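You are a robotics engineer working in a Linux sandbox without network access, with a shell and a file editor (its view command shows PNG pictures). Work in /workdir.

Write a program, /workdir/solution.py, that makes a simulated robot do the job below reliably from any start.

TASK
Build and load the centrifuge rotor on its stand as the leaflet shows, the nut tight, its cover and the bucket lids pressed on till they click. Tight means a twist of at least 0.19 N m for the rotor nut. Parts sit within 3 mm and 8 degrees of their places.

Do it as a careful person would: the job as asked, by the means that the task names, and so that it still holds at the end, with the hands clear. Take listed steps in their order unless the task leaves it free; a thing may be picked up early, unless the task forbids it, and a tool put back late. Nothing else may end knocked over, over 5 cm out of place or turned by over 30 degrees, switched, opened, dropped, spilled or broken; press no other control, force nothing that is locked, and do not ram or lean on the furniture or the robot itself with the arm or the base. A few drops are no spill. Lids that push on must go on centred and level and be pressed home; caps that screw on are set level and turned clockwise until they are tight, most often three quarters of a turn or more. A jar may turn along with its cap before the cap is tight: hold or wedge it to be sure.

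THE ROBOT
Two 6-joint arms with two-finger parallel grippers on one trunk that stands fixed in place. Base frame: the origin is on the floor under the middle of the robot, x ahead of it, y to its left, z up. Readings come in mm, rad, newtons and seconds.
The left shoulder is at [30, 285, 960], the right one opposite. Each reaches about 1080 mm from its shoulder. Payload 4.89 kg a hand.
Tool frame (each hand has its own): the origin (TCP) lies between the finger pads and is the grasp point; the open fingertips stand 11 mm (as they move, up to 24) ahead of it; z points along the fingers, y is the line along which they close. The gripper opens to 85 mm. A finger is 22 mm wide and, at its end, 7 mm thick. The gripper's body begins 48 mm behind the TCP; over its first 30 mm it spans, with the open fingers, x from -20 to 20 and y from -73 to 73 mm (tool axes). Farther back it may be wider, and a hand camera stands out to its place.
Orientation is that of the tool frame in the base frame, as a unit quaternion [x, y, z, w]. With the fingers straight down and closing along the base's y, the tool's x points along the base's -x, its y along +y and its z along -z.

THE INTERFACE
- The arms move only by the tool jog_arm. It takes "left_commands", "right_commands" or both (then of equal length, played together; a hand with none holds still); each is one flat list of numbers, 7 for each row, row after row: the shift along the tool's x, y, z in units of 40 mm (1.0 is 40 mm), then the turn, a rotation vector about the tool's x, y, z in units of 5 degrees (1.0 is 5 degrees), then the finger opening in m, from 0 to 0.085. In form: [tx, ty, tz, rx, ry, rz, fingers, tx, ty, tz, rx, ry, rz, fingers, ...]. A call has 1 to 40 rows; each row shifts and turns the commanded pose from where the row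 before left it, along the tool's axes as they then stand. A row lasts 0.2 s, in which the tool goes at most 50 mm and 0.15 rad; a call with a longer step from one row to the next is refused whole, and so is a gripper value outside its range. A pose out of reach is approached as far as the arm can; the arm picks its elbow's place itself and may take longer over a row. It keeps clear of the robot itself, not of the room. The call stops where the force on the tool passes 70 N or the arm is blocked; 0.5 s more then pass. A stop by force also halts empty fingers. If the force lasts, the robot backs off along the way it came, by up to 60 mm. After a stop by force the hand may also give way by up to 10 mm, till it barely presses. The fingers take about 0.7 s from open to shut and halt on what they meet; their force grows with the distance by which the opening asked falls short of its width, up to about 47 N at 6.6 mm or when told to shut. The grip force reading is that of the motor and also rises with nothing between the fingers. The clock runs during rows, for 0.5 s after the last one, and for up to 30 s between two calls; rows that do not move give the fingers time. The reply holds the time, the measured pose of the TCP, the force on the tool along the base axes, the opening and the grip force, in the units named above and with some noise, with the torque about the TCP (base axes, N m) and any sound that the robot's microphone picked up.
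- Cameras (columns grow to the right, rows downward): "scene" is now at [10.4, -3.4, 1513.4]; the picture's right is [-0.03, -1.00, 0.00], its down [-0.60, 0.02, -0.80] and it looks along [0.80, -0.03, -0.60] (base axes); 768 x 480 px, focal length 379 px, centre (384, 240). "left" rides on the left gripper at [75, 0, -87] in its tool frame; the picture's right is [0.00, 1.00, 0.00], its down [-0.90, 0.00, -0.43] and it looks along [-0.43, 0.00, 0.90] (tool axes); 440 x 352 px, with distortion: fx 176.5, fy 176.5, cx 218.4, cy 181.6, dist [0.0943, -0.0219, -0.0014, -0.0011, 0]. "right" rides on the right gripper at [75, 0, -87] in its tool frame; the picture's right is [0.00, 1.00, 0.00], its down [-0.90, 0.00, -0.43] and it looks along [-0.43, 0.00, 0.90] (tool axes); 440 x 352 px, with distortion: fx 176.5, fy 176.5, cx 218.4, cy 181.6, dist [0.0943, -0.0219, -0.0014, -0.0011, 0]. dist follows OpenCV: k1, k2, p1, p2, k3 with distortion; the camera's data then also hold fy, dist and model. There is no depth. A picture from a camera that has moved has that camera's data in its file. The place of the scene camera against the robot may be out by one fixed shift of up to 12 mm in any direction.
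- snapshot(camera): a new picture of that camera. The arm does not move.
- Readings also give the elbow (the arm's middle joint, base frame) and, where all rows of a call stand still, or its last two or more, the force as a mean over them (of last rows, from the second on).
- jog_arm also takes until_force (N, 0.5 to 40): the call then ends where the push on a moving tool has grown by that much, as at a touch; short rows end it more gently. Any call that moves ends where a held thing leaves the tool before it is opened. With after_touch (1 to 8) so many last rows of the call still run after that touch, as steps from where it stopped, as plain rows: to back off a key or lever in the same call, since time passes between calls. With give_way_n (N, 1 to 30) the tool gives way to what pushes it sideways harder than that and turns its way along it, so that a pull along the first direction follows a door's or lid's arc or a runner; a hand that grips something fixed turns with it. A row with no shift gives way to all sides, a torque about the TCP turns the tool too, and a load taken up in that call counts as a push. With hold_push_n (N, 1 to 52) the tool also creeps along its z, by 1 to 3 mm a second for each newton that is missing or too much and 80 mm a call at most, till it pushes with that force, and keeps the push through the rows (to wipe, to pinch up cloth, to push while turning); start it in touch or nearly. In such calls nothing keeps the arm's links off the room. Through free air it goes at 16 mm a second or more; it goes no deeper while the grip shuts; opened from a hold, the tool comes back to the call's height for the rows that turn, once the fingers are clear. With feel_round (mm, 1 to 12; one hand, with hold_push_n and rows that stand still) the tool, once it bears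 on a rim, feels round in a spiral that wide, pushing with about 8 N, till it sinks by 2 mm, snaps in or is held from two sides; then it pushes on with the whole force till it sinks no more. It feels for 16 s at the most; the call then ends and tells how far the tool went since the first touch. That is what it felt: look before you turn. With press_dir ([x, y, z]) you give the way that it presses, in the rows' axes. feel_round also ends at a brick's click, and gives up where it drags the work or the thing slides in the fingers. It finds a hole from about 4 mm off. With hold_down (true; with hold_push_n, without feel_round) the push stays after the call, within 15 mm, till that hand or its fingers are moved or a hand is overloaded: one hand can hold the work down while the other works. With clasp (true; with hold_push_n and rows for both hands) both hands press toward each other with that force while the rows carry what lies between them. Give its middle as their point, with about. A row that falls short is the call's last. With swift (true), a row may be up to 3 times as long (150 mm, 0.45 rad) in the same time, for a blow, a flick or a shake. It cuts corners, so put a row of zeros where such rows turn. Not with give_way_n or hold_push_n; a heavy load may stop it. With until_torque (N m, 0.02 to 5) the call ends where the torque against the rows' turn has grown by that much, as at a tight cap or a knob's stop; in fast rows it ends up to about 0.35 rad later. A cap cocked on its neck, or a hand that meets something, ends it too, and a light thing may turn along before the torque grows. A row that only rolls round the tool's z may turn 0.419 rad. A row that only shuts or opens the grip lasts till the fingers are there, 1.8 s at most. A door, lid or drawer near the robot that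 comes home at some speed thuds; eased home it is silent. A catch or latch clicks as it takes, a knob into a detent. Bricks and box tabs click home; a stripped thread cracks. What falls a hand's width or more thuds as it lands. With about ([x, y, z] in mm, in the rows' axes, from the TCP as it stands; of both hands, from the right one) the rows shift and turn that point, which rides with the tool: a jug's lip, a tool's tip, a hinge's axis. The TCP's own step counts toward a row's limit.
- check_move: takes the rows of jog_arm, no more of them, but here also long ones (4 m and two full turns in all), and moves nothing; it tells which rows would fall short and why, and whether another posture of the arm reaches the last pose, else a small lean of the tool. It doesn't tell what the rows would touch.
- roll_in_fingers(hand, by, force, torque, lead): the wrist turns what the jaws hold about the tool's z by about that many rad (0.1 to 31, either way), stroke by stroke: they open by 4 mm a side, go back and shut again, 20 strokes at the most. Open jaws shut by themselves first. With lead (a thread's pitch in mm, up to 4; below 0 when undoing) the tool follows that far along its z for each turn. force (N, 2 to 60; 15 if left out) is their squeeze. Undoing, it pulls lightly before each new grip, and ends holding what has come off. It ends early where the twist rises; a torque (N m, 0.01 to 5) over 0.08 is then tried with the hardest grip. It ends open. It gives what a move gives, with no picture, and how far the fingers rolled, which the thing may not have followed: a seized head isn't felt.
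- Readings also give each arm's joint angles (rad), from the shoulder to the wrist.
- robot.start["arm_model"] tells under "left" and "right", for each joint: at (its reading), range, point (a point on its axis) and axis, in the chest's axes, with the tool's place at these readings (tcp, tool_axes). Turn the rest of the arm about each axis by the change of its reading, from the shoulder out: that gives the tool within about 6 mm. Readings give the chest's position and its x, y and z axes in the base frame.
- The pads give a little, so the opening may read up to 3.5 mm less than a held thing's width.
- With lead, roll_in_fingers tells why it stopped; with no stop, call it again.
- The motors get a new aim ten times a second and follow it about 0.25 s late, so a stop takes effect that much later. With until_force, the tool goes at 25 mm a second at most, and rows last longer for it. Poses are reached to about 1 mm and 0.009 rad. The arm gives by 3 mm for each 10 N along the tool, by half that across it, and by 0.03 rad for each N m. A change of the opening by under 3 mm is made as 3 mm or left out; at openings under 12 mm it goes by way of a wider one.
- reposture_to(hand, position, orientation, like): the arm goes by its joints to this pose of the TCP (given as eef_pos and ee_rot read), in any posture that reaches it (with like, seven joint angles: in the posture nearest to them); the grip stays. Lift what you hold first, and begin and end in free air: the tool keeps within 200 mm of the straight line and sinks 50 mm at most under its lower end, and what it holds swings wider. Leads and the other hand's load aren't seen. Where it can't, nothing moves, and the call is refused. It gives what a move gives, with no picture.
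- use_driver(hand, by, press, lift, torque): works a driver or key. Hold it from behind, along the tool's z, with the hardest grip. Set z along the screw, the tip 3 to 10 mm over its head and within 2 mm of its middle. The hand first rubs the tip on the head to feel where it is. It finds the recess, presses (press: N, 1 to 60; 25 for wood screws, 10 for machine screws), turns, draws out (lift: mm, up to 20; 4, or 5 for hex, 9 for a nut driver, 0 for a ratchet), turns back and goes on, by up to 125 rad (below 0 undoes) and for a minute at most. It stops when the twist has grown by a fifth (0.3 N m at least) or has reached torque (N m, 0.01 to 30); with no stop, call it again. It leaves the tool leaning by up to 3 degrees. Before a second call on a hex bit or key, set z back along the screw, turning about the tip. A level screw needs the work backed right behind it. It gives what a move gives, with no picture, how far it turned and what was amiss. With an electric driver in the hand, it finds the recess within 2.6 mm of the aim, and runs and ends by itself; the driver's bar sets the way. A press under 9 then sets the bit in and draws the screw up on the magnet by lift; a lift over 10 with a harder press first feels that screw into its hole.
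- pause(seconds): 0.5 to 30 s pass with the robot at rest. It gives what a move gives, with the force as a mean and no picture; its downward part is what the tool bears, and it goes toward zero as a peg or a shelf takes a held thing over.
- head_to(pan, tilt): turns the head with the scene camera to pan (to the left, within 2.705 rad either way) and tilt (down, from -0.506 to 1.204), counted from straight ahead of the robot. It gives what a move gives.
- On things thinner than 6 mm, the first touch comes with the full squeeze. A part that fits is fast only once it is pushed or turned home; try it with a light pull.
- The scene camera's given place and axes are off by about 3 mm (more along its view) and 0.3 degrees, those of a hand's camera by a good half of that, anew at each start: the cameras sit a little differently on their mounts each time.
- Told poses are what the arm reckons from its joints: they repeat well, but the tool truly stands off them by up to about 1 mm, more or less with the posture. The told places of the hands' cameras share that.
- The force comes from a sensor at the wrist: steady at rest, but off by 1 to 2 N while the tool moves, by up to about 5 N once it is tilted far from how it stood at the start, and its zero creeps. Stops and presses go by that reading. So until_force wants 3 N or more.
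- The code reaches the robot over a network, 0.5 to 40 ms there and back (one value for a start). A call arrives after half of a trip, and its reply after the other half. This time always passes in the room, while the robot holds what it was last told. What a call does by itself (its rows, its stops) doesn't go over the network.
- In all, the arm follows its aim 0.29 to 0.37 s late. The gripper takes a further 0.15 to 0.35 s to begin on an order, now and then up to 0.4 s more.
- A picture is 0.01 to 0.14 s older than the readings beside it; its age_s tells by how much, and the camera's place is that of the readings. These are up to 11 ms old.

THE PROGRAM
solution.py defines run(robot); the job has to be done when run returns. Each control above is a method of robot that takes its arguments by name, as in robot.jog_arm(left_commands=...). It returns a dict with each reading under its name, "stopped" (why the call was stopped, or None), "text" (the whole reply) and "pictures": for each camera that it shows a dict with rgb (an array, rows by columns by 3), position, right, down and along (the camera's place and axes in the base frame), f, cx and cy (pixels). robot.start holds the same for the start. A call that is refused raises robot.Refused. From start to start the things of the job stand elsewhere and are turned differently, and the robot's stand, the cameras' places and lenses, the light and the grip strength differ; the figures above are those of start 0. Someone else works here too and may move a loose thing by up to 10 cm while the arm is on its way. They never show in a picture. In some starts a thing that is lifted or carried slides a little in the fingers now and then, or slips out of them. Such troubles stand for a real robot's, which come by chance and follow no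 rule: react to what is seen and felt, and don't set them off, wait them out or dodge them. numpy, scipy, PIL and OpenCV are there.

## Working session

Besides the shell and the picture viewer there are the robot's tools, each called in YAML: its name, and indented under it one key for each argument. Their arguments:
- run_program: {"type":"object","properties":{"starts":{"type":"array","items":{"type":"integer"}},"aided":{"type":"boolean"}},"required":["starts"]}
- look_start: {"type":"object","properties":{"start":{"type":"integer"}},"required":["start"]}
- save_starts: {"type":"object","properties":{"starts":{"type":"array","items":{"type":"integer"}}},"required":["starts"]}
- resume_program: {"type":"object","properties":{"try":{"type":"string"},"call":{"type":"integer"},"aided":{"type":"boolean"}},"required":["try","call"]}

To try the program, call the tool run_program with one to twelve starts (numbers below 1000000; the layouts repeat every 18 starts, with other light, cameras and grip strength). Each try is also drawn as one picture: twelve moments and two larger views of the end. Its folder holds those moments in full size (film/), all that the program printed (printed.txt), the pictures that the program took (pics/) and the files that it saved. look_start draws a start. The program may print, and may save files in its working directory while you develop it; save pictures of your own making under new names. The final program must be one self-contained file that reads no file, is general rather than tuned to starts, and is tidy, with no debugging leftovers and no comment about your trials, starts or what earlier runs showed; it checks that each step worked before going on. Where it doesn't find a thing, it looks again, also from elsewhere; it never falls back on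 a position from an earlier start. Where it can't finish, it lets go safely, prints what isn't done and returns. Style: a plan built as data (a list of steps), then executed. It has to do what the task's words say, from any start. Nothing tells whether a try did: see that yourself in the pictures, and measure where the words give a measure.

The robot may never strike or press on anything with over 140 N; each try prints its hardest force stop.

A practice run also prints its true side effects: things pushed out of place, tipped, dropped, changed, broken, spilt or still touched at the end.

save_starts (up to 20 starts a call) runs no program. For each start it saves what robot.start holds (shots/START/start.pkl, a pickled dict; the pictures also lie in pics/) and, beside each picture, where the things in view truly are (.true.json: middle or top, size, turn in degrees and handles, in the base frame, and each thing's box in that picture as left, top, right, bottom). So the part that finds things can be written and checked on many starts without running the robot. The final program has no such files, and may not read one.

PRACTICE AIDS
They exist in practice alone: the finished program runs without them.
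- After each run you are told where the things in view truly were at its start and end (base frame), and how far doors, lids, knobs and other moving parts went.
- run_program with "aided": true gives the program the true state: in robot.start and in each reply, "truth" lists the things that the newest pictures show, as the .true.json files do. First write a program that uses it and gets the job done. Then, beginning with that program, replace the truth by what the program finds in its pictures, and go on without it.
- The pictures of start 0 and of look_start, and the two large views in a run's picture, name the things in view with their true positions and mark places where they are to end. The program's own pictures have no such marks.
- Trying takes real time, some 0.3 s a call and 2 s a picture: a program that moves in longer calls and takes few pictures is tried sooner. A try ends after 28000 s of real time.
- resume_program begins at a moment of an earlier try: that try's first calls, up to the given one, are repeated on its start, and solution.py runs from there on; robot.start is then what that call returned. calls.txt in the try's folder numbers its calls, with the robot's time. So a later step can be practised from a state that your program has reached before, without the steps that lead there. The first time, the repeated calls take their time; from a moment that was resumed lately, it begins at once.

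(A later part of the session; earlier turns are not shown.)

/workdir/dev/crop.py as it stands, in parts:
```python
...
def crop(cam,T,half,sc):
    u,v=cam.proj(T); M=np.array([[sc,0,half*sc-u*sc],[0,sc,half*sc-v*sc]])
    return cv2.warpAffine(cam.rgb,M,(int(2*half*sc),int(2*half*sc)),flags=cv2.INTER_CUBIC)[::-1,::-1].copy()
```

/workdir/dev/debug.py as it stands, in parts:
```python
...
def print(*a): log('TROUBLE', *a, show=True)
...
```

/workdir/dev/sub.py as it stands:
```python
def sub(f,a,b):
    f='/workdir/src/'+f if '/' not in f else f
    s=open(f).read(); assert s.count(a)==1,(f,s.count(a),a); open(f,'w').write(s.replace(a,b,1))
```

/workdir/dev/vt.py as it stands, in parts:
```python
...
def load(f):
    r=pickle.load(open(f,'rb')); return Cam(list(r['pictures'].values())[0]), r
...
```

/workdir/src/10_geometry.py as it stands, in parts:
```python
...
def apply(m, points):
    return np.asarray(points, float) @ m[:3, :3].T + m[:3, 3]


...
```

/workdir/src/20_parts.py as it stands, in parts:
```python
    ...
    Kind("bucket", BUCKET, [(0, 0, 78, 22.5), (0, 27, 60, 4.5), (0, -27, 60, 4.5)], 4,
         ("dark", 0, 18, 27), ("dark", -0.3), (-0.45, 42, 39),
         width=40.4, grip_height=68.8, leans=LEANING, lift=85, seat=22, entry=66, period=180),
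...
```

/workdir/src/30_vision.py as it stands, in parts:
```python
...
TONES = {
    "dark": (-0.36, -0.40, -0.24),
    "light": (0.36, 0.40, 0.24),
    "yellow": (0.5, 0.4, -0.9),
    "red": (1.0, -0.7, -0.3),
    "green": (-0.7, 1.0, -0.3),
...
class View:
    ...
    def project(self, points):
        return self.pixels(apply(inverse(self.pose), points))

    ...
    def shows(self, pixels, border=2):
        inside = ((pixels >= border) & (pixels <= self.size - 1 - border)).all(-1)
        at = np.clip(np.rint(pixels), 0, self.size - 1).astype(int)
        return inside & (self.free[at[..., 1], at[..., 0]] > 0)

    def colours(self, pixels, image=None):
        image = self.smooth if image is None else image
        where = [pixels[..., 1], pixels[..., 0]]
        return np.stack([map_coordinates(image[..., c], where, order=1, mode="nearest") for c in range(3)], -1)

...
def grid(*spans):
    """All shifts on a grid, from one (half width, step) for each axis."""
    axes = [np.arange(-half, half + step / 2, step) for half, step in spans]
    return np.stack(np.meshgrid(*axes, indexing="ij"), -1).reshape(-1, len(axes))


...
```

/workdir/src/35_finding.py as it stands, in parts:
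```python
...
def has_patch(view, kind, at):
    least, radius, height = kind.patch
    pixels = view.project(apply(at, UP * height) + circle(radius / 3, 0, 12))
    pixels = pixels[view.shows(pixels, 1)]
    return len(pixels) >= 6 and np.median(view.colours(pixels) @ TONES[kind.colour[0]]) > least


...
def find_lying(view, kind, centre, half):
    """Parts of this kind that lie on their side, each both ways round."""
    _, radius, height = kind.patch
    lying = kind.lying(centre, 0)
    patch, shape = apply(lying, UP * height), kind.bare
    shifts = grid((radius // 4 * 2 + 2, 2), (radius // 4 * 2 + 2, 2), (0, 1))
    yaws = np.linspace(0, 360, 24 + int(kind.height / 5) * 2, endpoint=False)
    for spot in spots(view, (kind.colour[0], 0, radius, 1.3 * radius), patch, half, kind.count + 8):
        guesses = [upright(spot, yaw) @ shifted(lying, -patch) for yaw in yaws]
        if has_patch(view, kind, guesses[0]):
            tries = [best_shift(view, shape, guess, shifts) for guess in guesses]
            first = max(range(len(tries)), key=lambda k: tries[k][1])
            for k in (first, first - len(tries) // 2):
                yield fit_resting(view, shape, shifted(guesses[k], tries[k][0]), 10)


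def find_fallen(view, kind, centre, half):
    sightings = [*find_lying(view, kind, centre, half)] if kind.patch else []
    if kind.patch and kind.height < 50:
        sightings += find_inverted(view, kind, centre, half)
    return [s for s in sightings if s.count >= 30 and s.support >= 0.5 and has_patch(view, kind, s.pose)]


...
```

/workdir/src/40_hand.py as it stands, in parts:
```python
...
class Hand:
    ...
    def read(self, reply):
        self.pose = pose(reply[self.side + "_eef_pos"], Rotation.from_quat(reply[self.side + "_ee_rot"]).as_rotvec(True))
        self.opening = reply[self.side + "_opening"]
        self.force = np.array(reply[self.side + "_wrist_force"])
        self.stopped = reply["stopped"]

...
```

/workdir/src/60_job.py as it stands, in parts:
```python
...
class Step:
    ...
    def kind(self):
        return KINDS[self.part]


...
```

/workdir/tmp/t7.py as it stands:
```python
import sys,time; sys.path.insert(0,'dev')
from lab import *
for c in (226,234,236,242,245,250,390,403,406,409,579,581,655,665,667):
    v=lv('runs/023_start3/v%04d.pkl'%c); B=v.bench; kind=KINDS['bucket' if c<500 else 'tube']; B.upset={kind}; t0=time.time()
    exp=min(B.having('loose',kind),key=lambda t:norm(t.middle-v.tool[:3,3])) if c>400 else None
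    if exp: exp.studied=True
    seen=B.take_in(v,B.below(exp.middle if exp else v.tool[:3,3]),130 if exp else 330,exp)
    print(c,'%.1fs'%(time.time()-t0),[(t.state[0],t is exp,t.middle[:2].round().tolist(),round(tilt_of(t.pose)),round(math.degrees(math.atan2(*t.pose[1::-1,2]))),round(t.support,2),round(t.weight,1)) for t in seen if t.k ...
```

View /workdir/tmp/a.png

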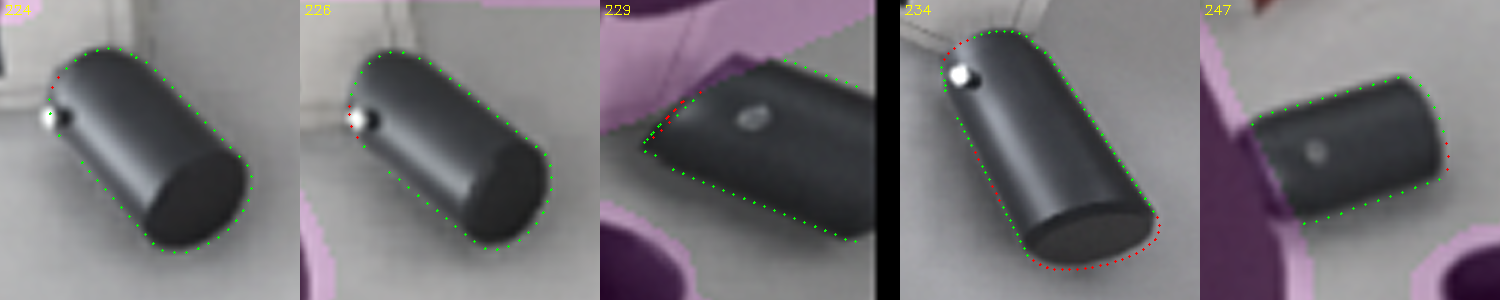

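```bash
cd /workdir && cat > tmp/e.py <<'EOF'
import sys; sys.path.insert(0,'dev')
from sub import sub
def cut(f,a,b,new):
    f='/workdir/src/'+f; s=open(f).read(); i=s.index(a); j=s.index(b,i) if b else len(s); open(f,'w').write(s[:i]+new+s[j:])
F='35_finding.py'
sub(F,'len(pixels) >= 6 and np.median(view.colours(pixels) @ TONES[kind.colour[0]]) > least','len(pixels) >= 6 and np.percentile(view.colours(pixels) @ TONES[kind.colour[0]], 70) > least')
sub('20_parts.py','(-0.45, 42, 39)','(-0.52, 42, 39)')
sub(F,'''s.support >= 0.5 and has_patch(view, kind, s.pose)]''','''s.support >= 0.5 and has_patch(view, kind, s.pose)
            and view.shows(view.project(apply(s.pose, kind.shape.surface))).mean() > 0.8]''')
sub(F,'shifts = grid((radius // 4 * 2 + 2, 2), (radius // 4 * 2 + 2, 2), (0, 1))','shifts = grid((radius // 4 * 2 + 4, 2), (radius // 4 * 2 + 4, 2), (0, 1))')
EOF
python3 tmp/e.py; sed -i 's/for c in (226,234,236,242,245,250,390,403,406,409,579,581,655,665,667)/for c in (224,226,229,231,234,236,245,247,390)/' tmp/t7.py; python3 tmp/t7.py; sed -n '/def get_ready/,/def look_from/p' src/60_job.py; cat start0/pics/000_scene.json | head -30; grep -a "nut\|roll_in" runs/023_start4/log.txt | grep -a roll_in | cut -c1-400
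```

```text
224 4.8s [('l', False, [1023.0, -139.0], 90, 46, 0.96, 4.2)]
226 4.5s [('l', False, [1024.0, -139.0], 90, 45, 0.94, 4.0)]
229 1.9s [('u', False, [871.0, 402.0], 90, 26, 0.51, 1.2)]
231 5.0s []
234 2.8s [('l', False, [1023.0, -140.0], 90, 46, 0.8, 4.2), ('u', False, [1072.0, 136.0], 90, -133, 0.55, 1.6)]
236 4.4s [('l', False, [1072.0, 137.0], 90, -134, 0.5, 1.3)]
245 2.9s [('u', False, [925.0, 244.0], 90, -64, 0.56, 2.3)]
247 4.5s []
390 2.6s []
    def get_ready(self):
        for hand in self.hands:
            self.go(hand, hand.home)
        self.robot.head_to(pan=0, tilt=0.6)
        stand = find_stand(View(self.robot.snapshot(camera="scene")["pictures"]["scene"]), WORK_AREA, 400)
        self.bench = Bench(stand.pose, self.hands)
        stands = []
        for hand in reversed(self.hands):
            views = []
            for heading, lean in STAND_VIEWS[hand.side]:
                self.travel(hand, viewpoint(self.bench.stand[:3, 3] + UP * 50, 220, heading, lean, 5))
                views.append(hand.look())
            hand.mount, stand, support = calibrate(views, hand.mount, self.bench.stand)
            stands.append([*stand[:3, 3], yaw_of(stand)])
            self.bench.stand = upright(np.mean(stands, 0)[:3], np.mean(stands, 0)[3])
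            for station in SURVEY[hand.side]:
                self.look_from(hand, *station)

    def look_from(self, hand, offset, heading, lean):
{"position": [10.4, -3.4, 1513.4], "right": [-0.0346, -0.9994, 0.0], "down": [-0.603, 0.0209, -0.7975], "along": [0.797, -0.0276, -0.6033], "f": 379.1, "cx": 384.0, "cy": 240.0, "age_s": 0.024}[82 236s]     roll_in_fingers l 0 {'hand': 'left', 'by': 31, 'force': 20, 'torque': 0.3, 'lead': 1.25} [ 819.3   49.9 1035.3] F [-0.1  0.1 -0.1] T [-0.03 -0.03  0.02] o 44.10 | fingers rolled: 18.151 strokes: 7
[83 300s]     roll_in_fingers l 0 {'hand': 'left', 'by': 31, 'force': 20, 'torque': 0.3, 'lead': 1.25} [ 819.5   50.9 1032.7] F [0.1 0.2 0. ] T [-0.05  0.    0.  ] o 42.00 | fingers rolled: 15.708 strokes: 6
[84 336s]     roll_in_fingers l 0 {'hand': 'left', 'by': 31, 'force': 20, 'torque': 0.3, 'lead': 1.25} [ 819.8   50.  1033. ] F [ 0.3  0.6 -0.5] T [-0.12  0.04 -0.02] o 42.00 | fingers rolled: 4.224 strokes: 4 stopped: the twist at the wrist rose to the torque asked for
```

```bash
cd /workdir && ls start0 start0/pics shots/3 shots/3/pics | tr '\n' ' '; python3 -c "
import json
d=json.load(open('shots/3/pics/000_scene.true.json')); print({k:(v if k!='things' else v[:2]) for k,v in d.items()})"; grep -a " sight " runs/023_start3/log.txt | sed 's/.*rotor \[\([^]]*\)\].*/\1/' | tr '\n' ' '; echo; grep -a " sight " runs/023_start4/log.txt | sed 's/.*rotor \[\([^]]*\)\].*/\1/' | tr '\n' ' '; python3 -c "
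from PIL import Image
im=Image.open('/workdir/runs/023_start4/film.png'); print(im.size); im.crop((0,600,1280,1000)).save('/workdir/tmp/a.png')"
```

```text
shots/3: pics start.pkl  shots/3/pics: 000_left.json 000_left.png 000_left.true.json 000_right.json 000_right.png 000_right.true.json 000_scene.json 000_scene.png 000_scene.true.json  start0: pics  start0/pics: 000_left.json 000_left.png 000_right.json 000_right.png 000_scene.json 000_scene.png {'time_s': 0.0, 'things': [{'name': 'centrifuge rotor', 'centre': [710.0, 344.0, 916.0], 'size': [164.0, 164.0, 32.0], 'yaw': -73.0, 'tilt': 0, 'foot_top_z': [900.0, 932.0], 'box': [235, 240, 298, 284]}, {'name': 'clamp washer', 'centre': [686.0, 159.0, 903.0], 'size': [32.0, 32.0, 6.0], 'yaw': -124.0, 'tilt': 0, 'foot_top_z': [900.0, 906.0], 'box': [325, 265, 337, 274]}]}
 0.1 -0.0 0.1 0.0 0.1 0.2 0.2 0.4 1.3 1.4 0.8 0.8 0.2 -0.3 -0.5 -0.4 -0.2 -0.4 -0.3 -0.2 0.9 0.5 -0.3 0.2 -0.4 -0.4 -2.3 
 -0.2 -0.2 -0.2 -0.0 0.1 -0.0 -0.1 0.2 -0.3 -0.0 0.3 0.2 0.3 -0.1 -0.9 -0.8 -0.7 -0.9 -0.9 -0.5 0.8 0.3 -0.7 -1.0 -1.0 -0.9 -1.0 -0.9 -0.8 -1.1 -1.1 -1.0 -0.9 -0.8 -0.6 -0.7 0.3 -0.2 0.2 (1280, 1000)
```

View /workdir/tmp/a.png

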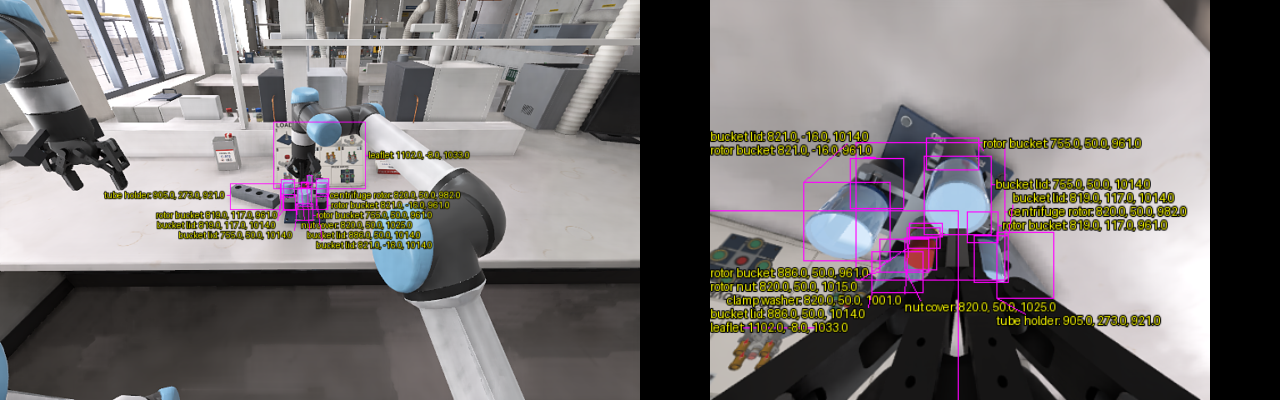

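View /workdir/start0/pics/000_scene.png

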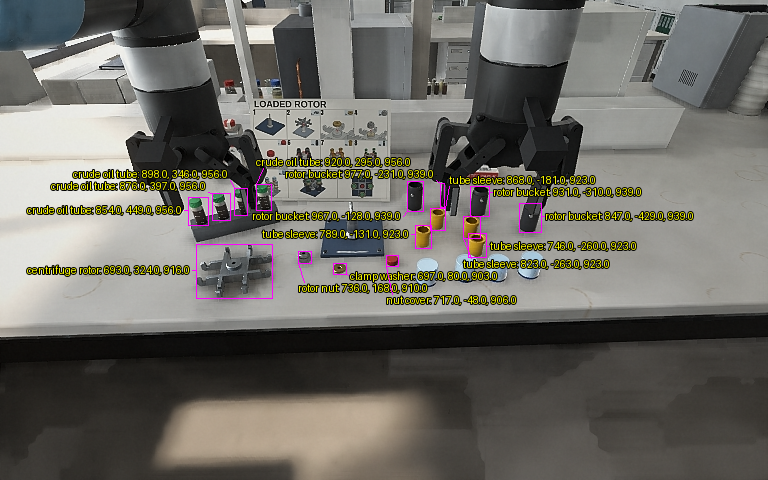

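```bash
cd /workdir && ls && wc -l src/*.py && cat src/10_geometry.py src/20_parts.py
```

```text
dev
old
pics
runs
shots
solution.py
src
start0
tmp
  159 src/10_geometry.py
  167 src/20_parts.py
  248 src/30_vision.py
  180 src/35_finding.py
  150 src/40_hand.py
   93 src/45_holds.py
  233 src/50_bench.py
  417 src/60_job.py
 1647 total
import copy
import itertools
import math
import re
from contextlib import suppress
from dataclasses import dataclass
from functools import lru_cache

import cv2
import numpy as np
from scipy.ndimage import map_coordinates
from scipy.spatial import ConvexHull
from scipy.spatial.transform import Rotation

# ------------------------------------------------------------------ geometry
# Lengths are in mm and angles in degrees. A pose is a 4 x 4 matrix.

UP = np.array([0.0, 0.0, 1.0])


def pose(at=(0, 0, 0), turn=(0, 0, 0)):
    """The pose with its origin at `at`, turned by the rotation vector `turn`."""
    m = np.eye(4)
    m[:3, :3] = cv2.Rodrigues(np.radians(np.asarray(turn, float)))[0]
    m[:3, 3] = at
    return m


def upright(at, yaw=0.0):
    return pose(at, (0, 0, yaw))


def spun(m, by):
    """The pose, turned about its own z axis."""
    return m @ pose(turn=(0, 0, by))


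def inverse(m):
    out = np.eye(4)
    out[:3, :3] = m[:3, :3].T
    out[:3, 3] = -m[:3, :3].T @ m[:3, 3]
    return out


def apply(m, points):
    return np.asarray(points, float) @ m[:3, :3].T + m[:3, 3]


def shifted(m, by):
    out = m.copy()
    out[:3, 3] += by
    return out


def turn_between(a, b):
    """The rotation vector, in a's axes, that turns pose a into pose b."""
    return Rotation.from_matrix(a[:3, :3].T @ b[:3, :3]).as_rotvec(degrees=True)


def yaw_of(m):
    return math.degrees(math.atan2(m[1, 0], m[0, 0]))


def tilt_of(m):
    return math.degrees(math.acos(np.clip(m[2, 2], -1, 1)))


def wrap(angle, period=360.0):
    return (angle + period / 2) % period - period / 2


def norm(v):
    return float(np.linalg.norm(v))


def circle(radius, z, n=48):
    a = np.arange(n) * 2 * np.pi / n
    return np.stack([radius * np.cos(a), radius * np.sin(a), np.full(n, float(z))], -1)


def lathe(*profile):
    """Corners of a round convex body, from (radius, height) pairs."""
    return np.vstack([circle(r, z) for r, z in profile])


def block(xs, ys, zs):
    return np.array([[x, y, z] for x in xs for y in ys for z in zs], float)


def subdivide(ring, longest=6.0):
    """The closed line through these corners, with no piece longer than `longest`."""
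    sides = np.roll(ring, -1, 0) - ring
    pieces = np.ceil(np.linalg.norm(sides, axis=1) / longest).clip(1).astype(int)
    which = np.repeat(np.arange(len(ring)), pieces)
    share = (np.arange(len(which)) - (np.cumsum(pieces) - pieces)[which]) / pieces[which]
    return ring[which] + sides[which] * share[:, None]


class Solid:
    """A convex body. `tone` names the colour channel in which its outline shows."""

    def __init__(self, corners, tone=None):
        self.corners = np.asarray(corners, float)
        self.tone = tone
        hull = ConvexHull(self.corners)
        self.planes = np.unique(hull.equations.round(4), axis=0)
        self.faces = self.corners[hull.simplices]

    def crosses(self, eye, points, grow, reach=1.0):
        """Whether the sight lines to the points, `reach` times as long, pass through the body."""
        start = self.planes[:, :3] @ eye + self.planes[:, 3] - grow
        rate = (points - eye) @ self.planes[:, :3].T
        rate[np.abs(rate) < 1e-9] = 1e-9
        t = -start / rate
        enter = np.where(rate < 0, t, 0).max(-1)
        leave = np.where(rate > 0, t, np.inf).min(-1)
        return enter < np.minimum(leave, reach)


class Shape:
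    """Convex solids, with closed lines on them as (corners, tone).

    A crease has that tone within it, a band has it above.
    """

    def __init__(self, solids, creases=(), bands=()):
        self.solids, self.creases, self.bands = list(solids), list(creases), list(bands)
        self.corners = np.vstack([s.corners for s in self.solids])
        points = np.vstack([subdivide(face) for solid in self.solids for face in solid.faces])
        self.surface = points[np.unique(np.rint(points / 6), axis=0, return_index=True)[1]]


def posts_at(at, posts):
    """Obstacles are upright posts, as rows of x, y, top and radius. This moves them to a pose."""
    posts = np.array(posts, float)
    return np.column_stack([apply(at, posts[:, :3]), posts[:, 3]])


def posts_under(points):
    """Thin posts that reach up to these points."""
    points = points[np.argsort(-points[:, 2])]
    tops = points[np.unique(np.rint(points[:, :2] / 8), axis=0, return_index=True)[1]]
    return np.column_stack([tops, np.full(len(tops), 5)])


def distances(points, posts):
    """How far each point lies beside, and how far above, each post."""
    apart = points[:, None] - posts[:, :3]
    return np.hypot(apart[..., 0], apart[..., 1]) - posts[:, 3], apart[..., 2]


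def clearance(points, posts):
    return float(np.maximum(*distances(points, posts)).min(initial=math.inf))


def rise_over(points, posts, gap):
    """How far the points have to rise to pass the posts with this gap."""
    beside, above = distances(points, posts)
    return float(np.where(beside < gap, gap - above, 0).max())


# --------------------------------------------------------------------- parts
# A part's frame has its origin in the middle of its foot and z along its axis.

def trunnion(y0, y1):
    return np.vstack([circle(3.5, y, 16)[:, [0, 2, 1]] + [0, 0, PIN_HEIGHT] for y in (y0, y1)])


def fork_arm(side, quarter):
    """One arm of a rotor fork, as the solids before and behind its notch."""
    ys = (side * 23.5, side * 31.5)
    turn = upright((0, 0, 0), 90 * quarter)
    pieces = [block((31.5, 59), ys, (0, 22)),
              block((59, 72), ys, (0, 10)),
              np.vstack([block((70.5, 82), ys, (5, 18)), block((73, 77), ys, (0, 22))])]
    return [Solid(apply(turn, piece)) for piece in pieces]


def fork_top(side, quarter):
    y0, y1 = sorted((side * 23.5, side * 31.5))
    return apply(upright((0, 0, 0), 90 * quarter), [[31.5, y0, 22], [58.5, y0, 22], [58.5, y1, 22], [31.5, y1, 22]])


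def square(half, z):
    return np.array([[half, half, z], [-half, half, z], [-half, -half, z], [half, -half, z]], float)


PIN_HEIGHT = 56.4
FORK_ARMS = [(side, quarter) for side in (-1, 1) for quarter in range(4)]

STAND = Shape(
    [Solid(np.vstack([square(80.1, 0), square(80.1, 8), square(79.1, 9)]), "dark"),
     Solid(lathe((22.2, 9), (22.2, 15))), Solid(lathe((14.2, 9), (14.2, 66))),
     Solid(block((-7, 7), (-7, 7), (66, 80))), Solid(lathe((4, 66), (4, 113), (3, 114)), "any")],
    [(circle(22.2, 15.2), "light"), (circle(14.2, 66), "any")])
ROTOR = Shape(
    [Solid(block((-31.5, 31.5), (-31.5, 31.5), (0, 22))), Solid(lathe((18, 22), (18, 31), (17, 32)))]
    + [solid for arm in FORK_ARMS for solid in fork_arm(*arm)],
    [(circle(4.6, 32), "dark"), (circle(17.5, 31.8), "any"), (square(31.5, 22), "any")]
    + [(fork_top(*arm), "any") for arm in FORK_ARMS])
WASHER = Shape([Solid(lathe((15.5, 0), (16, 1), (16, 5), (15.2, 6)), "yellow")])
NUT = Shape([Solid(lathe((15, 0), (15, 13)), "any"), Solid(lathe((11.2, 13), (11.2, 20), (10.4, 21)), "any")],
            [(circle(4.2, 21), "dark"), (circle(11, 20.6), "any"), (circle(4.2, 0), "dark")])
COVER = Shape([Solid(lathe((14.5, 0), (14.5, 11.5), (13, 13)), "red")], [(circle(11.9, 0), "dark")])
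BUCKET = Shape(
    [Solid(lathe((20.5, 0), (22, 2), (22.4, 67.8)), "dark"), Solid(lathe((20.2, 67.8), (20.2, 77), (19.5, 78)), "dark"),
     Solid(trunnion(22, 31)), Solid(trunnion(-22, -31))],
    [(circle(18.8, 78), "dark")])
BUCKET_MOUTH = Shape([Solid(lathe((20.2, 68), (20.2, 78)))], [(circle(18.2, 78), "dark")])
PINS = Shape([Solid(lathe((22.4, 0), (22.4, 67.8))), Solid(lathe((20.2, 67.8), (20.2, 78))),
              Solid(trunnion(22, 31), "any"), Solid(trunnion(-22, -31), "any")])
SLEEVE = Shape([Solid(lathe((16.4, 0), (17.4, 1.5), (17.4, 38)), "yellow"),
                Solid(lathe((20.3, 38), (20.3, 46.5)), "yellow")],
               [(circle(14.6, 46.5), "dark"), (circle(14.6, 0), "dark")])
TUBE_CAP = Solid(lathe((14.7, 92), (14.7, 104), (13.8, 105)), "green")
TUBE = Shape([Solid(lathe((5.5, 0), (13.8, 16), (13.8, 92))), TUBE_CAP])
BARE_TUBE = Shape([Solid(lathe((4.6, 0), (12.8, 16), (12.8, 79.5)), "dark"), TUBE_CAP])
LID = Shape([Solid(lathe((24, 0), (24, 47), (23.5, 47.7)), "any")],
            [(circle(23.8, 47.5), "blue"), (circle(21, 0), "any")],
            [(circle(24, 5.7), "light")] * 3)  # only the band tells a lid's ends apart, so it counts threefold


STAND_POSTS = [(0, 0, 7, 80), (0, 0, 15, 22), (0, 0, 66, 14.5), (0, 0, 80, 10), (0, 0, 114, 4)] + [
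    (*corner, 8) for corner in subdivide(square(73, 7), 10)]
ROTOR_POSTS = [(0, 0, 22, 31.5), (0, 0, 32, 18)] + [
    (*apply(upright((0, 0, 0), 90 * quarter), (along, side * 27.5, 22)), 4.5)
    for side, quarter in FORK_ARMS for along in range(20, 81, 6)]
# The leaflet leans back behind the stand.
LEAFLET_POSTS = [(220 + back, aside, 1.4 * back + 10, 20) for back in range(10, 190, 25) for aside in range(-330, 331, 30)]
RACK_POSTS = [(0, 0, 38, 38)]
FORK_RADIUS = 66.0
HOVER = 14.0  # over the entry to its seat, where a part is lined up


@dataclass(frozen=True, eq=False)
class Kind:
    name: str
    shape: Shape
    posts: list         # the room that it takes up
    count: int
    mark: tuple         # round mark on top that gives it away: tone, inner and outer radius, radius around
    colour: tuple       # tone and least value of that tone on the mark
    patch: tuple        # that gives it away when it lies on its side: least value of that tone, radius, height
    width: float        # between the finger pads
    grip_height: float  # of the fingertips over its foot
    leans: tuple        # that the tool may have
    lift: float         # straight up, before it is carried off
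    seat: float         # height of its foot over the stand's foot, when fitted
    entry: float        # how far above that it begins to go in
    onto: str = None    # the part in a fork that it has to meet
    period: float = 0   # turn after which it looks the same; 0 if it is round
    raised: float = 0   # height of its foot over the bench, if it stands in a rack
    short: float = -4   # how far above its seat the hand stops lowering it
    enough: float = 9   # how near to its seat it has to get before it is let go

    @property
    def height(self):
        return self.shape.corners[:, 2].max()

    @property
    def bare(self):
        """Its shape as seen in the open. Of a tube in a rack or a sleeve only the cap is sure to show."""
        return BARE_TUBE if self.shape is TUBE else self.shape

    @property
    def seated(self):
        """Its shape as seen on the stand. A bucket's sides do not show against the stand's plate."""
        return BUCKET_MOUTH if self.shape is BUCKET else self.shape

    def resting(self, ground, tilt, yaw=0.0):
        """Its pose with its middle over a place on the ground, and its top tilted toward `yaw`."""
        at = pose(turn=(0, tilt, 0)) @ pose(UP * -self.height / 2)
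        return upright(ground - UP * apply(at, self.shape.corners)[:, 2].min(), yaw) @ at

    def lying(self, ground, yaw):
        poses = [self.resting(ground, tilt, yaw) for tilt in range(85, 91)]
        return min(poses, key=lambda at: apply(at, UP * self.height / 2)[2])


STEEP, LEANING = (0, 3, 6, 10, 14, 18), (8, 12, 16, 20, 24, 28, 32, 36, 40)
KINDS = {kind.name: kind for kind in (
    Kind("rotor", ROTOR, ROTOR_POSTS, 1, ("dark", 0, 4.6, 10), ("dark", -0.65), None,
         width=63, grip_height=3, leans=STEEP, lift=45, seat=66, entry=48, period=90),
    Kind("washer", WASHER, [(0, 0, 6, 16)], 1, ("yellow", 6, 15, 22), ("yellow", 0.04), None,
         width=32, grip_height=1, leans=STEEP, lift=45, seat=98, entry=16),
    Kind("nut", NUT, [(0, 0, 21, 15)], 1, ("dark", 0, 4.2, 9), ("dark", -0.65), (-0.95, 18, 10),
         width=30, grip_height=2.5, leans=(0,), lift=45, seat=104.3, entry=8, enough=10.5),
    Kind("cover", COVER, [(0, 0, 13, 14.5)], 1, ("red", 0, 14, 20), ("red", 0.2), (0.2, 15, 6.5),
         width=29, grip_height=2, leans=STEEP, lift=45, seat=118, entry=7.5, enough=5.5),
    Kind("bucket", BUCKET, [(0, 0, 78, 22.5), (0, 27, 60, 4.5), (0, -27, 60, 4.5)], 4,
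         ("dark", 0, 18, 27), ("dark", -0.3), (-0.52, 42, 39),
         width=40.4, grip_height=68.8, leans=LEANING, lift=85, seat=22, entry=66, period=180),
    Kind("sleeve", SLEEVE, [(0, 0, 46.5, 20.3)], 4, ("yellow", 15, 20, 27), ("yellow", 0.25), (0.15, 30, 23),
         width=40.6, grip_height=33, leans=LEANING, lift=60, seat=62, entry=38, onto="bucket", short=6, enough=16),
    Kind("tube", TUBE, [(0, 0, 105, 14.7)], 4, ("green", 0, 14, 20), ("green", 0.1), (0.1, 15, 100),
         width=29.4, grip_height=88, leans=LEANING, lift=112, seat=27, entry=81, onto="sleeve", raised=4),
    Kind("lid", LID, [(0, 0, 47.7, 24)], 4, ("blue", 0, 23, 31), ("blue", 0.05), (0.03, 33, 24),
         width=48, grip_height=20, leans=LEANING, lift=60, seat=90, entry=42, onto="sleeve"),
)}


def fingertip(opening):
    """How far the fingertips stand ahead of the TCP at this opening."""
    return -32.5 + math.sqrt(56.5 ** 2 - (opening / 2 - 6.5) ** 2)


@lru_cache(maxsize=None)
def gripper(opening):
    """The gripper with its camera, in the tool's frame and a little oversize."""
    half, tip = opening / 2, fingertip(opening)
    solids = [Solid(block((-22, 22), (-38, 38), (-90, -48))), Solid(lathe((38, -150), (38, -62))),
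              Solid(block((30, 100), (-20, 20), (-135, -90)))]
    for s in (-1, 1):
        solids += [Solid(block((-11, 11), (s * half, s * (half + 8)), (tip, tip - 38))),
                   Solid(np.vstack([block((-8, 8), (s * half, s * (half + 11)), (tip - 10,)),
                                    block((-8, 8), (s * half, s * (half + 15)), (tip - 38,))])),
                   Solid(np.vstack([block((-19, 19), (s * (half + 2), s * (half + 16)), (tip - 36,)),
                                    block((-19, 19), (s * (half + 2), s * (half + 30)), (tip - 52,)),
                                    block((-19, 19), (s * 12, s * max(half + 30, 52)), (-75,))]))]
    return Shape(solids)


FINGERTIPS = Shape(
    [Solid(block((-10.5, 8.5), (s * 42.6, s * 51.1), (10.6, -25.5)), "dark") for s in (-1, 1)]
    + [Solid(np.vstack([block((-3.6, 9.7), (s * 44.6, s * 53.7), (-3, -25.5)),
                        block((-3.6, 9.7), (s * 44.6, s * 51), (0.9,))]), "dark") for s in (-1, 1)])
```

```bash
cd /workdir && cat src/30_vision.py
```

```text
# -------------------------------------------------------------------- vision

TONES = {
    "dark": (-0.36, -0.40, -0.24),
    "light": (0.36, 0.40, 0.24),
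    "yellow": (0.5, 0.4, -0.9),
    "red": (1.0, -0.7, -0.3),
    "green": (-0.7, 1.0, -0.3),
    "blue": (-0.7, -0.5, 1.2),
}


class View:
    """A picture, white-balanced on the bench, with its camera's lens and pose."""

    def __init__(self, picture):
        rgb = np.asarray(picture["rgb"], np.float32)
        level = rgb.mean(-1)
        plain = (level >= np.percentile(level, 60)) & (np.ptp(rgb, axis=-1) <= 0.25 * level)
        self.rgb = rgb / np.median(rgb[plain] if plain.any() else rgb.reshape(-1, 3), axis=0).clip(20)
        self.smooth = cv2.GaussianBlur(self.rgb, (0, 0), 0.7)
        u, _, vt = np.linalg.svd(np.array([picture[k] for k in ("right", "down", "along")], float).T)
        self.told = pose(picture["position"])
        self.told[:3, :3] = u @ vt
        self.pose = self.told
        self.focal = np.array([picture["f"], picture.get("fy", picture["f"])], float)
        self.centre = np.array([picture["cx"], picture["cy"]], float)
        self.dist = np.array(picture.get("dist", np.zeros(5)), float)
        self.size = np.array(rgb.shape[1::-1])
        self.free = np.ones(rgb.shape[:2], np.uint8)
        self.screens = []

    @property
    def eye(self):
        return self.pose[:3, 3]

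    def bend(self, xy):
        k1, k2, p1, p2, k3 = self.dist
        x, y = xy[..., 0], xy[..., 1]
        r2 = x * x + y * y
        rc = np.minimum(r2, 3.0)
        gain = 1 + rc * (k1 + rc * (k2 + rc * k3))
        return np.stack([x * gain + 2 * p1 * x * y + p2 * (rc + 2 * np.minimum(x * x, 3)),
                         y * gain + 2 * p2 * x * y + p1 * (rc + 2 * np.minimum(y * y, 3))], -1)

    def pixels(self, local):
        """Pixels of points that are given in the camera's frame."""
        return self.bend(local[..., :2] / np.maximum(local[..., 2:], 1.0)) * self.focal + self.centre

    def project(self, points):
        return self.pixels(apply(inverse(self.pose), points))

    def on_level(self, pixels, z):
        """Where the sight lines through these pixels meet the height z."""
        goal = (np.asarray(pixels, float) - self.centre) / self.focal
        xy = goal.copy()
        for _ in range(12):
            xy += 0.9 * (goal - self.bend(xy))
        ray = np.concatenate([xy, np.ones_like(xy[..., :1])], -1) @ self.pose[:3, :3].T
        return self.eye + ray * (z - self.eye[2]) / np.minimum(ray[..., 2:], -1e-3)

    def shows(self, pixels, border=2):
        inside = ((pixels >= border) & (pixels <= self.size - 1 - border)).all(-1)
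        at = np.clip(np.rint(pixels), 0, self.size - 1).astype(int)
        return inside & (self.free[at[..., 1], at[..., 0]] > 0)

    def colours(self, pixels, image=None):
        image = self.smooth if image is None else image
        where = [pixels[..., 1], pixels[..., 0]]
        return np.stack([map_coordinates(image[..., c], where, order=1, mode="nearest") for c in range(3)], -1)

    def outline(self, local):
        """Indices of the corners on a convex body's outline, clockwise in the picture."""
        flat = local[:, :2] / np.maximum(local[:, 2:], 1.0)
        return cv2.convexHull(flat.astype(np.float32), returnPoints=False)[:, 0]

    def mask(self, shape, at, grow=0):
        """The pixels that a shape covers."""
        out = np.zeros_like(self.free)
        for solid in shape.solids:
            local = apply(inverse(self.pose) @ at, solid.corners)
            if (local[:, 2] > 5).all():
                polygon = np.rint(self.pixels(subdivide(local[self.outline(local)])).clip(-2000, 2000) * 8)
                cv2.fillPoly(out, [polygon.astype(np.int32)], 1, shift=3)
        kernel = cv2.getStructuringElement(cv2.MORPH_ELLIPSE, (2 * abs(grow) + 1,) * 2)
        return (cv2.dilate if grow > 0 else cv2.erode)(out, kernel)

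    def without(self, placed, grow=3):
        """This view, less the pixels that are covered by these pairs of shape and pose."""
        out = copy.copy(self)
        for shape, at in placed:
            out.free = out.free & (1 - self.mask(shape, at, grow))
        return out

    def behind(self, placed):
        """This view, less what is hidden behind these pairs of shape and pose."""
        out = copy.copy(self)
        out.screens = self.screens + placed
        return out


def edge_points(view, shape, at, spacing=2.0):
    """Visible points on a shape's edges: their places in the shape, pixels, normals and tones."""
    to_camera = inverse(view.pose) @ at
    eye = inverse(to_camera)[:3, 3]
    lines = [(s.corners[view.outline(apply(to_camera, s.corners))], s.tone, k)
             for k, s in enumerate(shape.solids) if s.tone]
    lines += [(corners[::-1] if eye[2] > corners[0, 2] else corners, tone, -1) for corners, tone in shape.creases]
    lines += [(corners[::-1], tone, -1) for corners, tone in shape.bands]
    found = []
    for corners, tone, owner in lines:
        ring = np.vstack([subdivide(corners), corners[:1]])
        run = np.r_[0, np.cumsum(np.linalg.norm(np.diff(view.pixels(apply(to_camera, ring)), axis=0), axis=1))]
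        marks = (np.arange(spacing / 2, min(run[-1], 4000), spacing) + np.array([[0], [-1.5], [1.5]])) % max(run[-1], 1)
        points = np.stack([np.interp(marks, run, ring[:, c]) for c in range(3)], -1)
        found.append((points, np.tile([*TONES.get(tone, (0, 0, 0)), owner], (1, marks.shape[1], 1))))
    points, tags = (np.concatenate(column, axis=1) for column in zip(*found))
    local = apply(to_camera, points)
    pixels = view.pixels(local)
    tangent = pixels[2] - pixels[1]
    length = np.linalg.norm(tangent, axis=1)
    normals = tangent[:, ::-1] * [1, -1] / length.clip(1e-6)[:, None]
    points, pixels, tones, owners = points[0], pixels[0], tags[0, :, :3], tags[0, :, 3]
    keep = view.shows(pixels) & (local[0, :, 2] > 10) & (length > 2.5)
    for k, solid in enumerate(shape.solids):
        outlines = (0.3, np.inf) if solid.tone else (0.0, 1.0)
        for rival, (grow, reach) in ((owners < 0, (-0.3, 1.0)), ((owners >= 0) & (owners != k), outlines)):
            test = keep & rival
            if test.any():
                keep[test] = ~solid.crosses(eye, points[test], grow, reach)
    for screen, stands in view.screens:
        to_screen = inverse(stands) @ at
        for solid in screen.solids:
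            keep[keep] = ~solid.crosses(apply(to_screen, eye), apply(to_screen, points[keep]), 1.0, 0.98)
    return points[keep], pixels[keep], normals[keep], tones[keep]


def find_edges(view, pixels, normals, tones, span):
    """For each point, how far out along its normal the nearest clear edge lies, and its strength."""
    step = 0.5
    offsets = np.arange(-span - 1.5, span + 1.51, step)
    line = pixels[:, None] + offsets[None, :, None] * normals[:, None]
    side = normals[:, None, ::-1] * [1, -1]
    profile = sum(view.colours(line + k * side) for k in (-1, 0, 1)) / 3
    fall = (profile[:, :-4] - profile[:, 4:]) / 2
    plain = ~tones.any(-1)
    strength = np.where(plain[:, None], np.linalg.norm(fall, axis=-1) / 1.7, (fall * tones[:, None]).sum(-1))
    before, here, after = strength[:, :-2], strength[:, 1:-1], strength[:, 2:]
    offsets = offsets[3:-3]
    peaks = np.where((here >= before) & (here > after), here, 0) * view.shows(line[:, 3:-3], 1)
    best = np.argmax(peaks * np.exp(-(offsets / span) ** 2), axis=1)
    pick = np.arange(len(best)), best
    bow = np.minimum(before[pick] - 2 * here[pick] + after[pick], -1e-6)
    return offsets[best] + step * np.clip((before[pick] - after[pick]) / (2 * bow), -1, 1), peaks[pick].clip(0)


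@dataclass
class Fit:
    """Fitted values, and for each shape which of its edge points bear them out."""
    values: np.ndarray
    borne: list

    def support(self, which=slice(None)):
        borne = np.concatenate(self.borne[which])
        return float(borne.mean()) if len(borne) >= 8 else 0.0


def fit_edges(layout, spread, spans=(6, 3, 2, 1.5), start=None):
    """Fits the values for which shapes lie on the edges in their pictures.

    layout(values) lists (view, camera pose, shape, shape's pose); `spread` is how far from zero
    each value is expected to lie.
    """
    spread = np.asarray(spread, float)
    values = np.zeros(len(spread)) if start is None else np.array(start, float)
    for span in spans:
        seen = []
        for view, camera, shape, at in layout(values):
            view.pose = camera
            points, pixels, normals, tones = edge_points(view, shape, at)
            offsets, strength = find_edges(view, pixels, normals, tones, span)
            seen.append((points, normals, pixels + offsets[:, None] * normals, strength))
        strength = np.concatenate([s[3] for s in seen])
        trust = np.clip((strength - 0.008) / 0.04, 0, 1)

        def misses(v):
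            return np.concatenate([((view.pixels(apply(inverse(camera) @ at, points)) - goal) * normals).sum(-1)
                                   for (view, camera, _, at), (points, normals, goal, _) in zip(layout(v), seen)])

        miss = misses(values)
        slope = np.stack([(misses(values + 0.01 * e) - miss) / 0.01 for e in np.eye(len(values))], -1)
        change = np.zeros(len(values))
        for width in np.geomspace(span / 2, max(0.35, span / 6), 6):
            weight = trust / (1 + ((miss + slope @ change) / width) ** 2) ** 2 / 0.5 ** 2
            normal = slope.T @ (slope * weight[:, None]) + np.diag(spread ** -2)
            change = -np.linalg.solve(normal, slope.T @ (weight * miss) + values / spread ** 2)
        values = values + change
        miss = miss + slope @ change
    return Fit(values, np.split((np.abs(miss) < 0.9) & (strength > 0.015), np.cumsum([len(s[0]) for s in seen])[:-1]))


def best_shift(view, shape, at, shifts):
    """Of these shifts of a shape, the one that lays its edges on the strongest edges in the picture."""
    points, _, normals, tones = edge_points(view, shape, at, 3.0)
    if not len(points):
        return shifts[0] * 0, 0.0
    pixels = view.project(apply(at, points)[None] + shifts[:, None])
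    fall = (view.colours(pixels - normals) - view.colours(pixels + normals)) / 2
    strength = np.where(tones.any(-1), (fall * tones).sum(-1), np.linalg.norm(fall, axis=-1) / 1.7)
    scores = (np.tanh(strength / 0.06) * view.shows(pixels)).mean(-1)
    return shifts[np.argmax(scores)], float(scores.max())


def grid(*spans):
    """All shifts on a grid, from one (half width, step) for each axis."""
    axes = [np.arange(-half, half + step / 2, step) for half, step in spans]
    return np.stack(np.meshgrid(*axes, indexing="ij"), -1).reshape(-1, len(axes))


def from_above(view, centre, half, scale):
    """The picture laid out on the level plane through `centre`: colours, what is seen, and places."""
    steps = np.arange(-half, half + scale / 2, scale)
    places = centre + np.stack(np.meshgrid(steps, steps, [0.0], indexing="ij"), -1)[:, :, 0]
    local = apply(inverse(view.pose), places)
    pixels = view.pixels(local)
    seen = view.shows(pixels, 1) & (local[..., 2] > 20)
    maps = pixels.astype(np.float32)
    return cv2.remap(view.smooth, maps[..., 0], maps[..., 1], cv2.INTER_LINEAR), seen, places


def spots(view, mark, centre, half, most=8):
    """Places where a round mark stands out from the ring around it, the clearest first."""
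    tone, inner, outer, around = mark
    scale = max(1.0, outer / 8)
    colours, seen, places = from_above(view, centre, half, scale)
    channel = (colours @ np.float32(TONES[tone])) * seen
    n = math.ceil(around / scale)
    radius = np.hypot(*np.mgrid[-n:n + 1, -n:n + 1]) * scale
    means = []
    for kernel in ((radius >= inner) & (radius < outer), (radius > outer + 1) & (radius <= around)):
        kernel = np.float32(kernel) / kernel.sum()
        share, total = (cv2.filter2D(np.float32(a), -1, kernel, borderType=cv2.BORDER_CONSTANT) for a in (seen, channel))
        means.append(np.where(share > 0.6, total / share.clip(0.1), np.nan))
    contrast = np.nan_to_num(means[0] - means[1]).astype(np.float32)
    peaks = (contrast >= cv2.dilate(contrast, np.ones((2 * n + 1,) * 2))) & (contrast > 0.04)
    return places[peaks][np.argsort(-contrast[peaks])[:most]]
```

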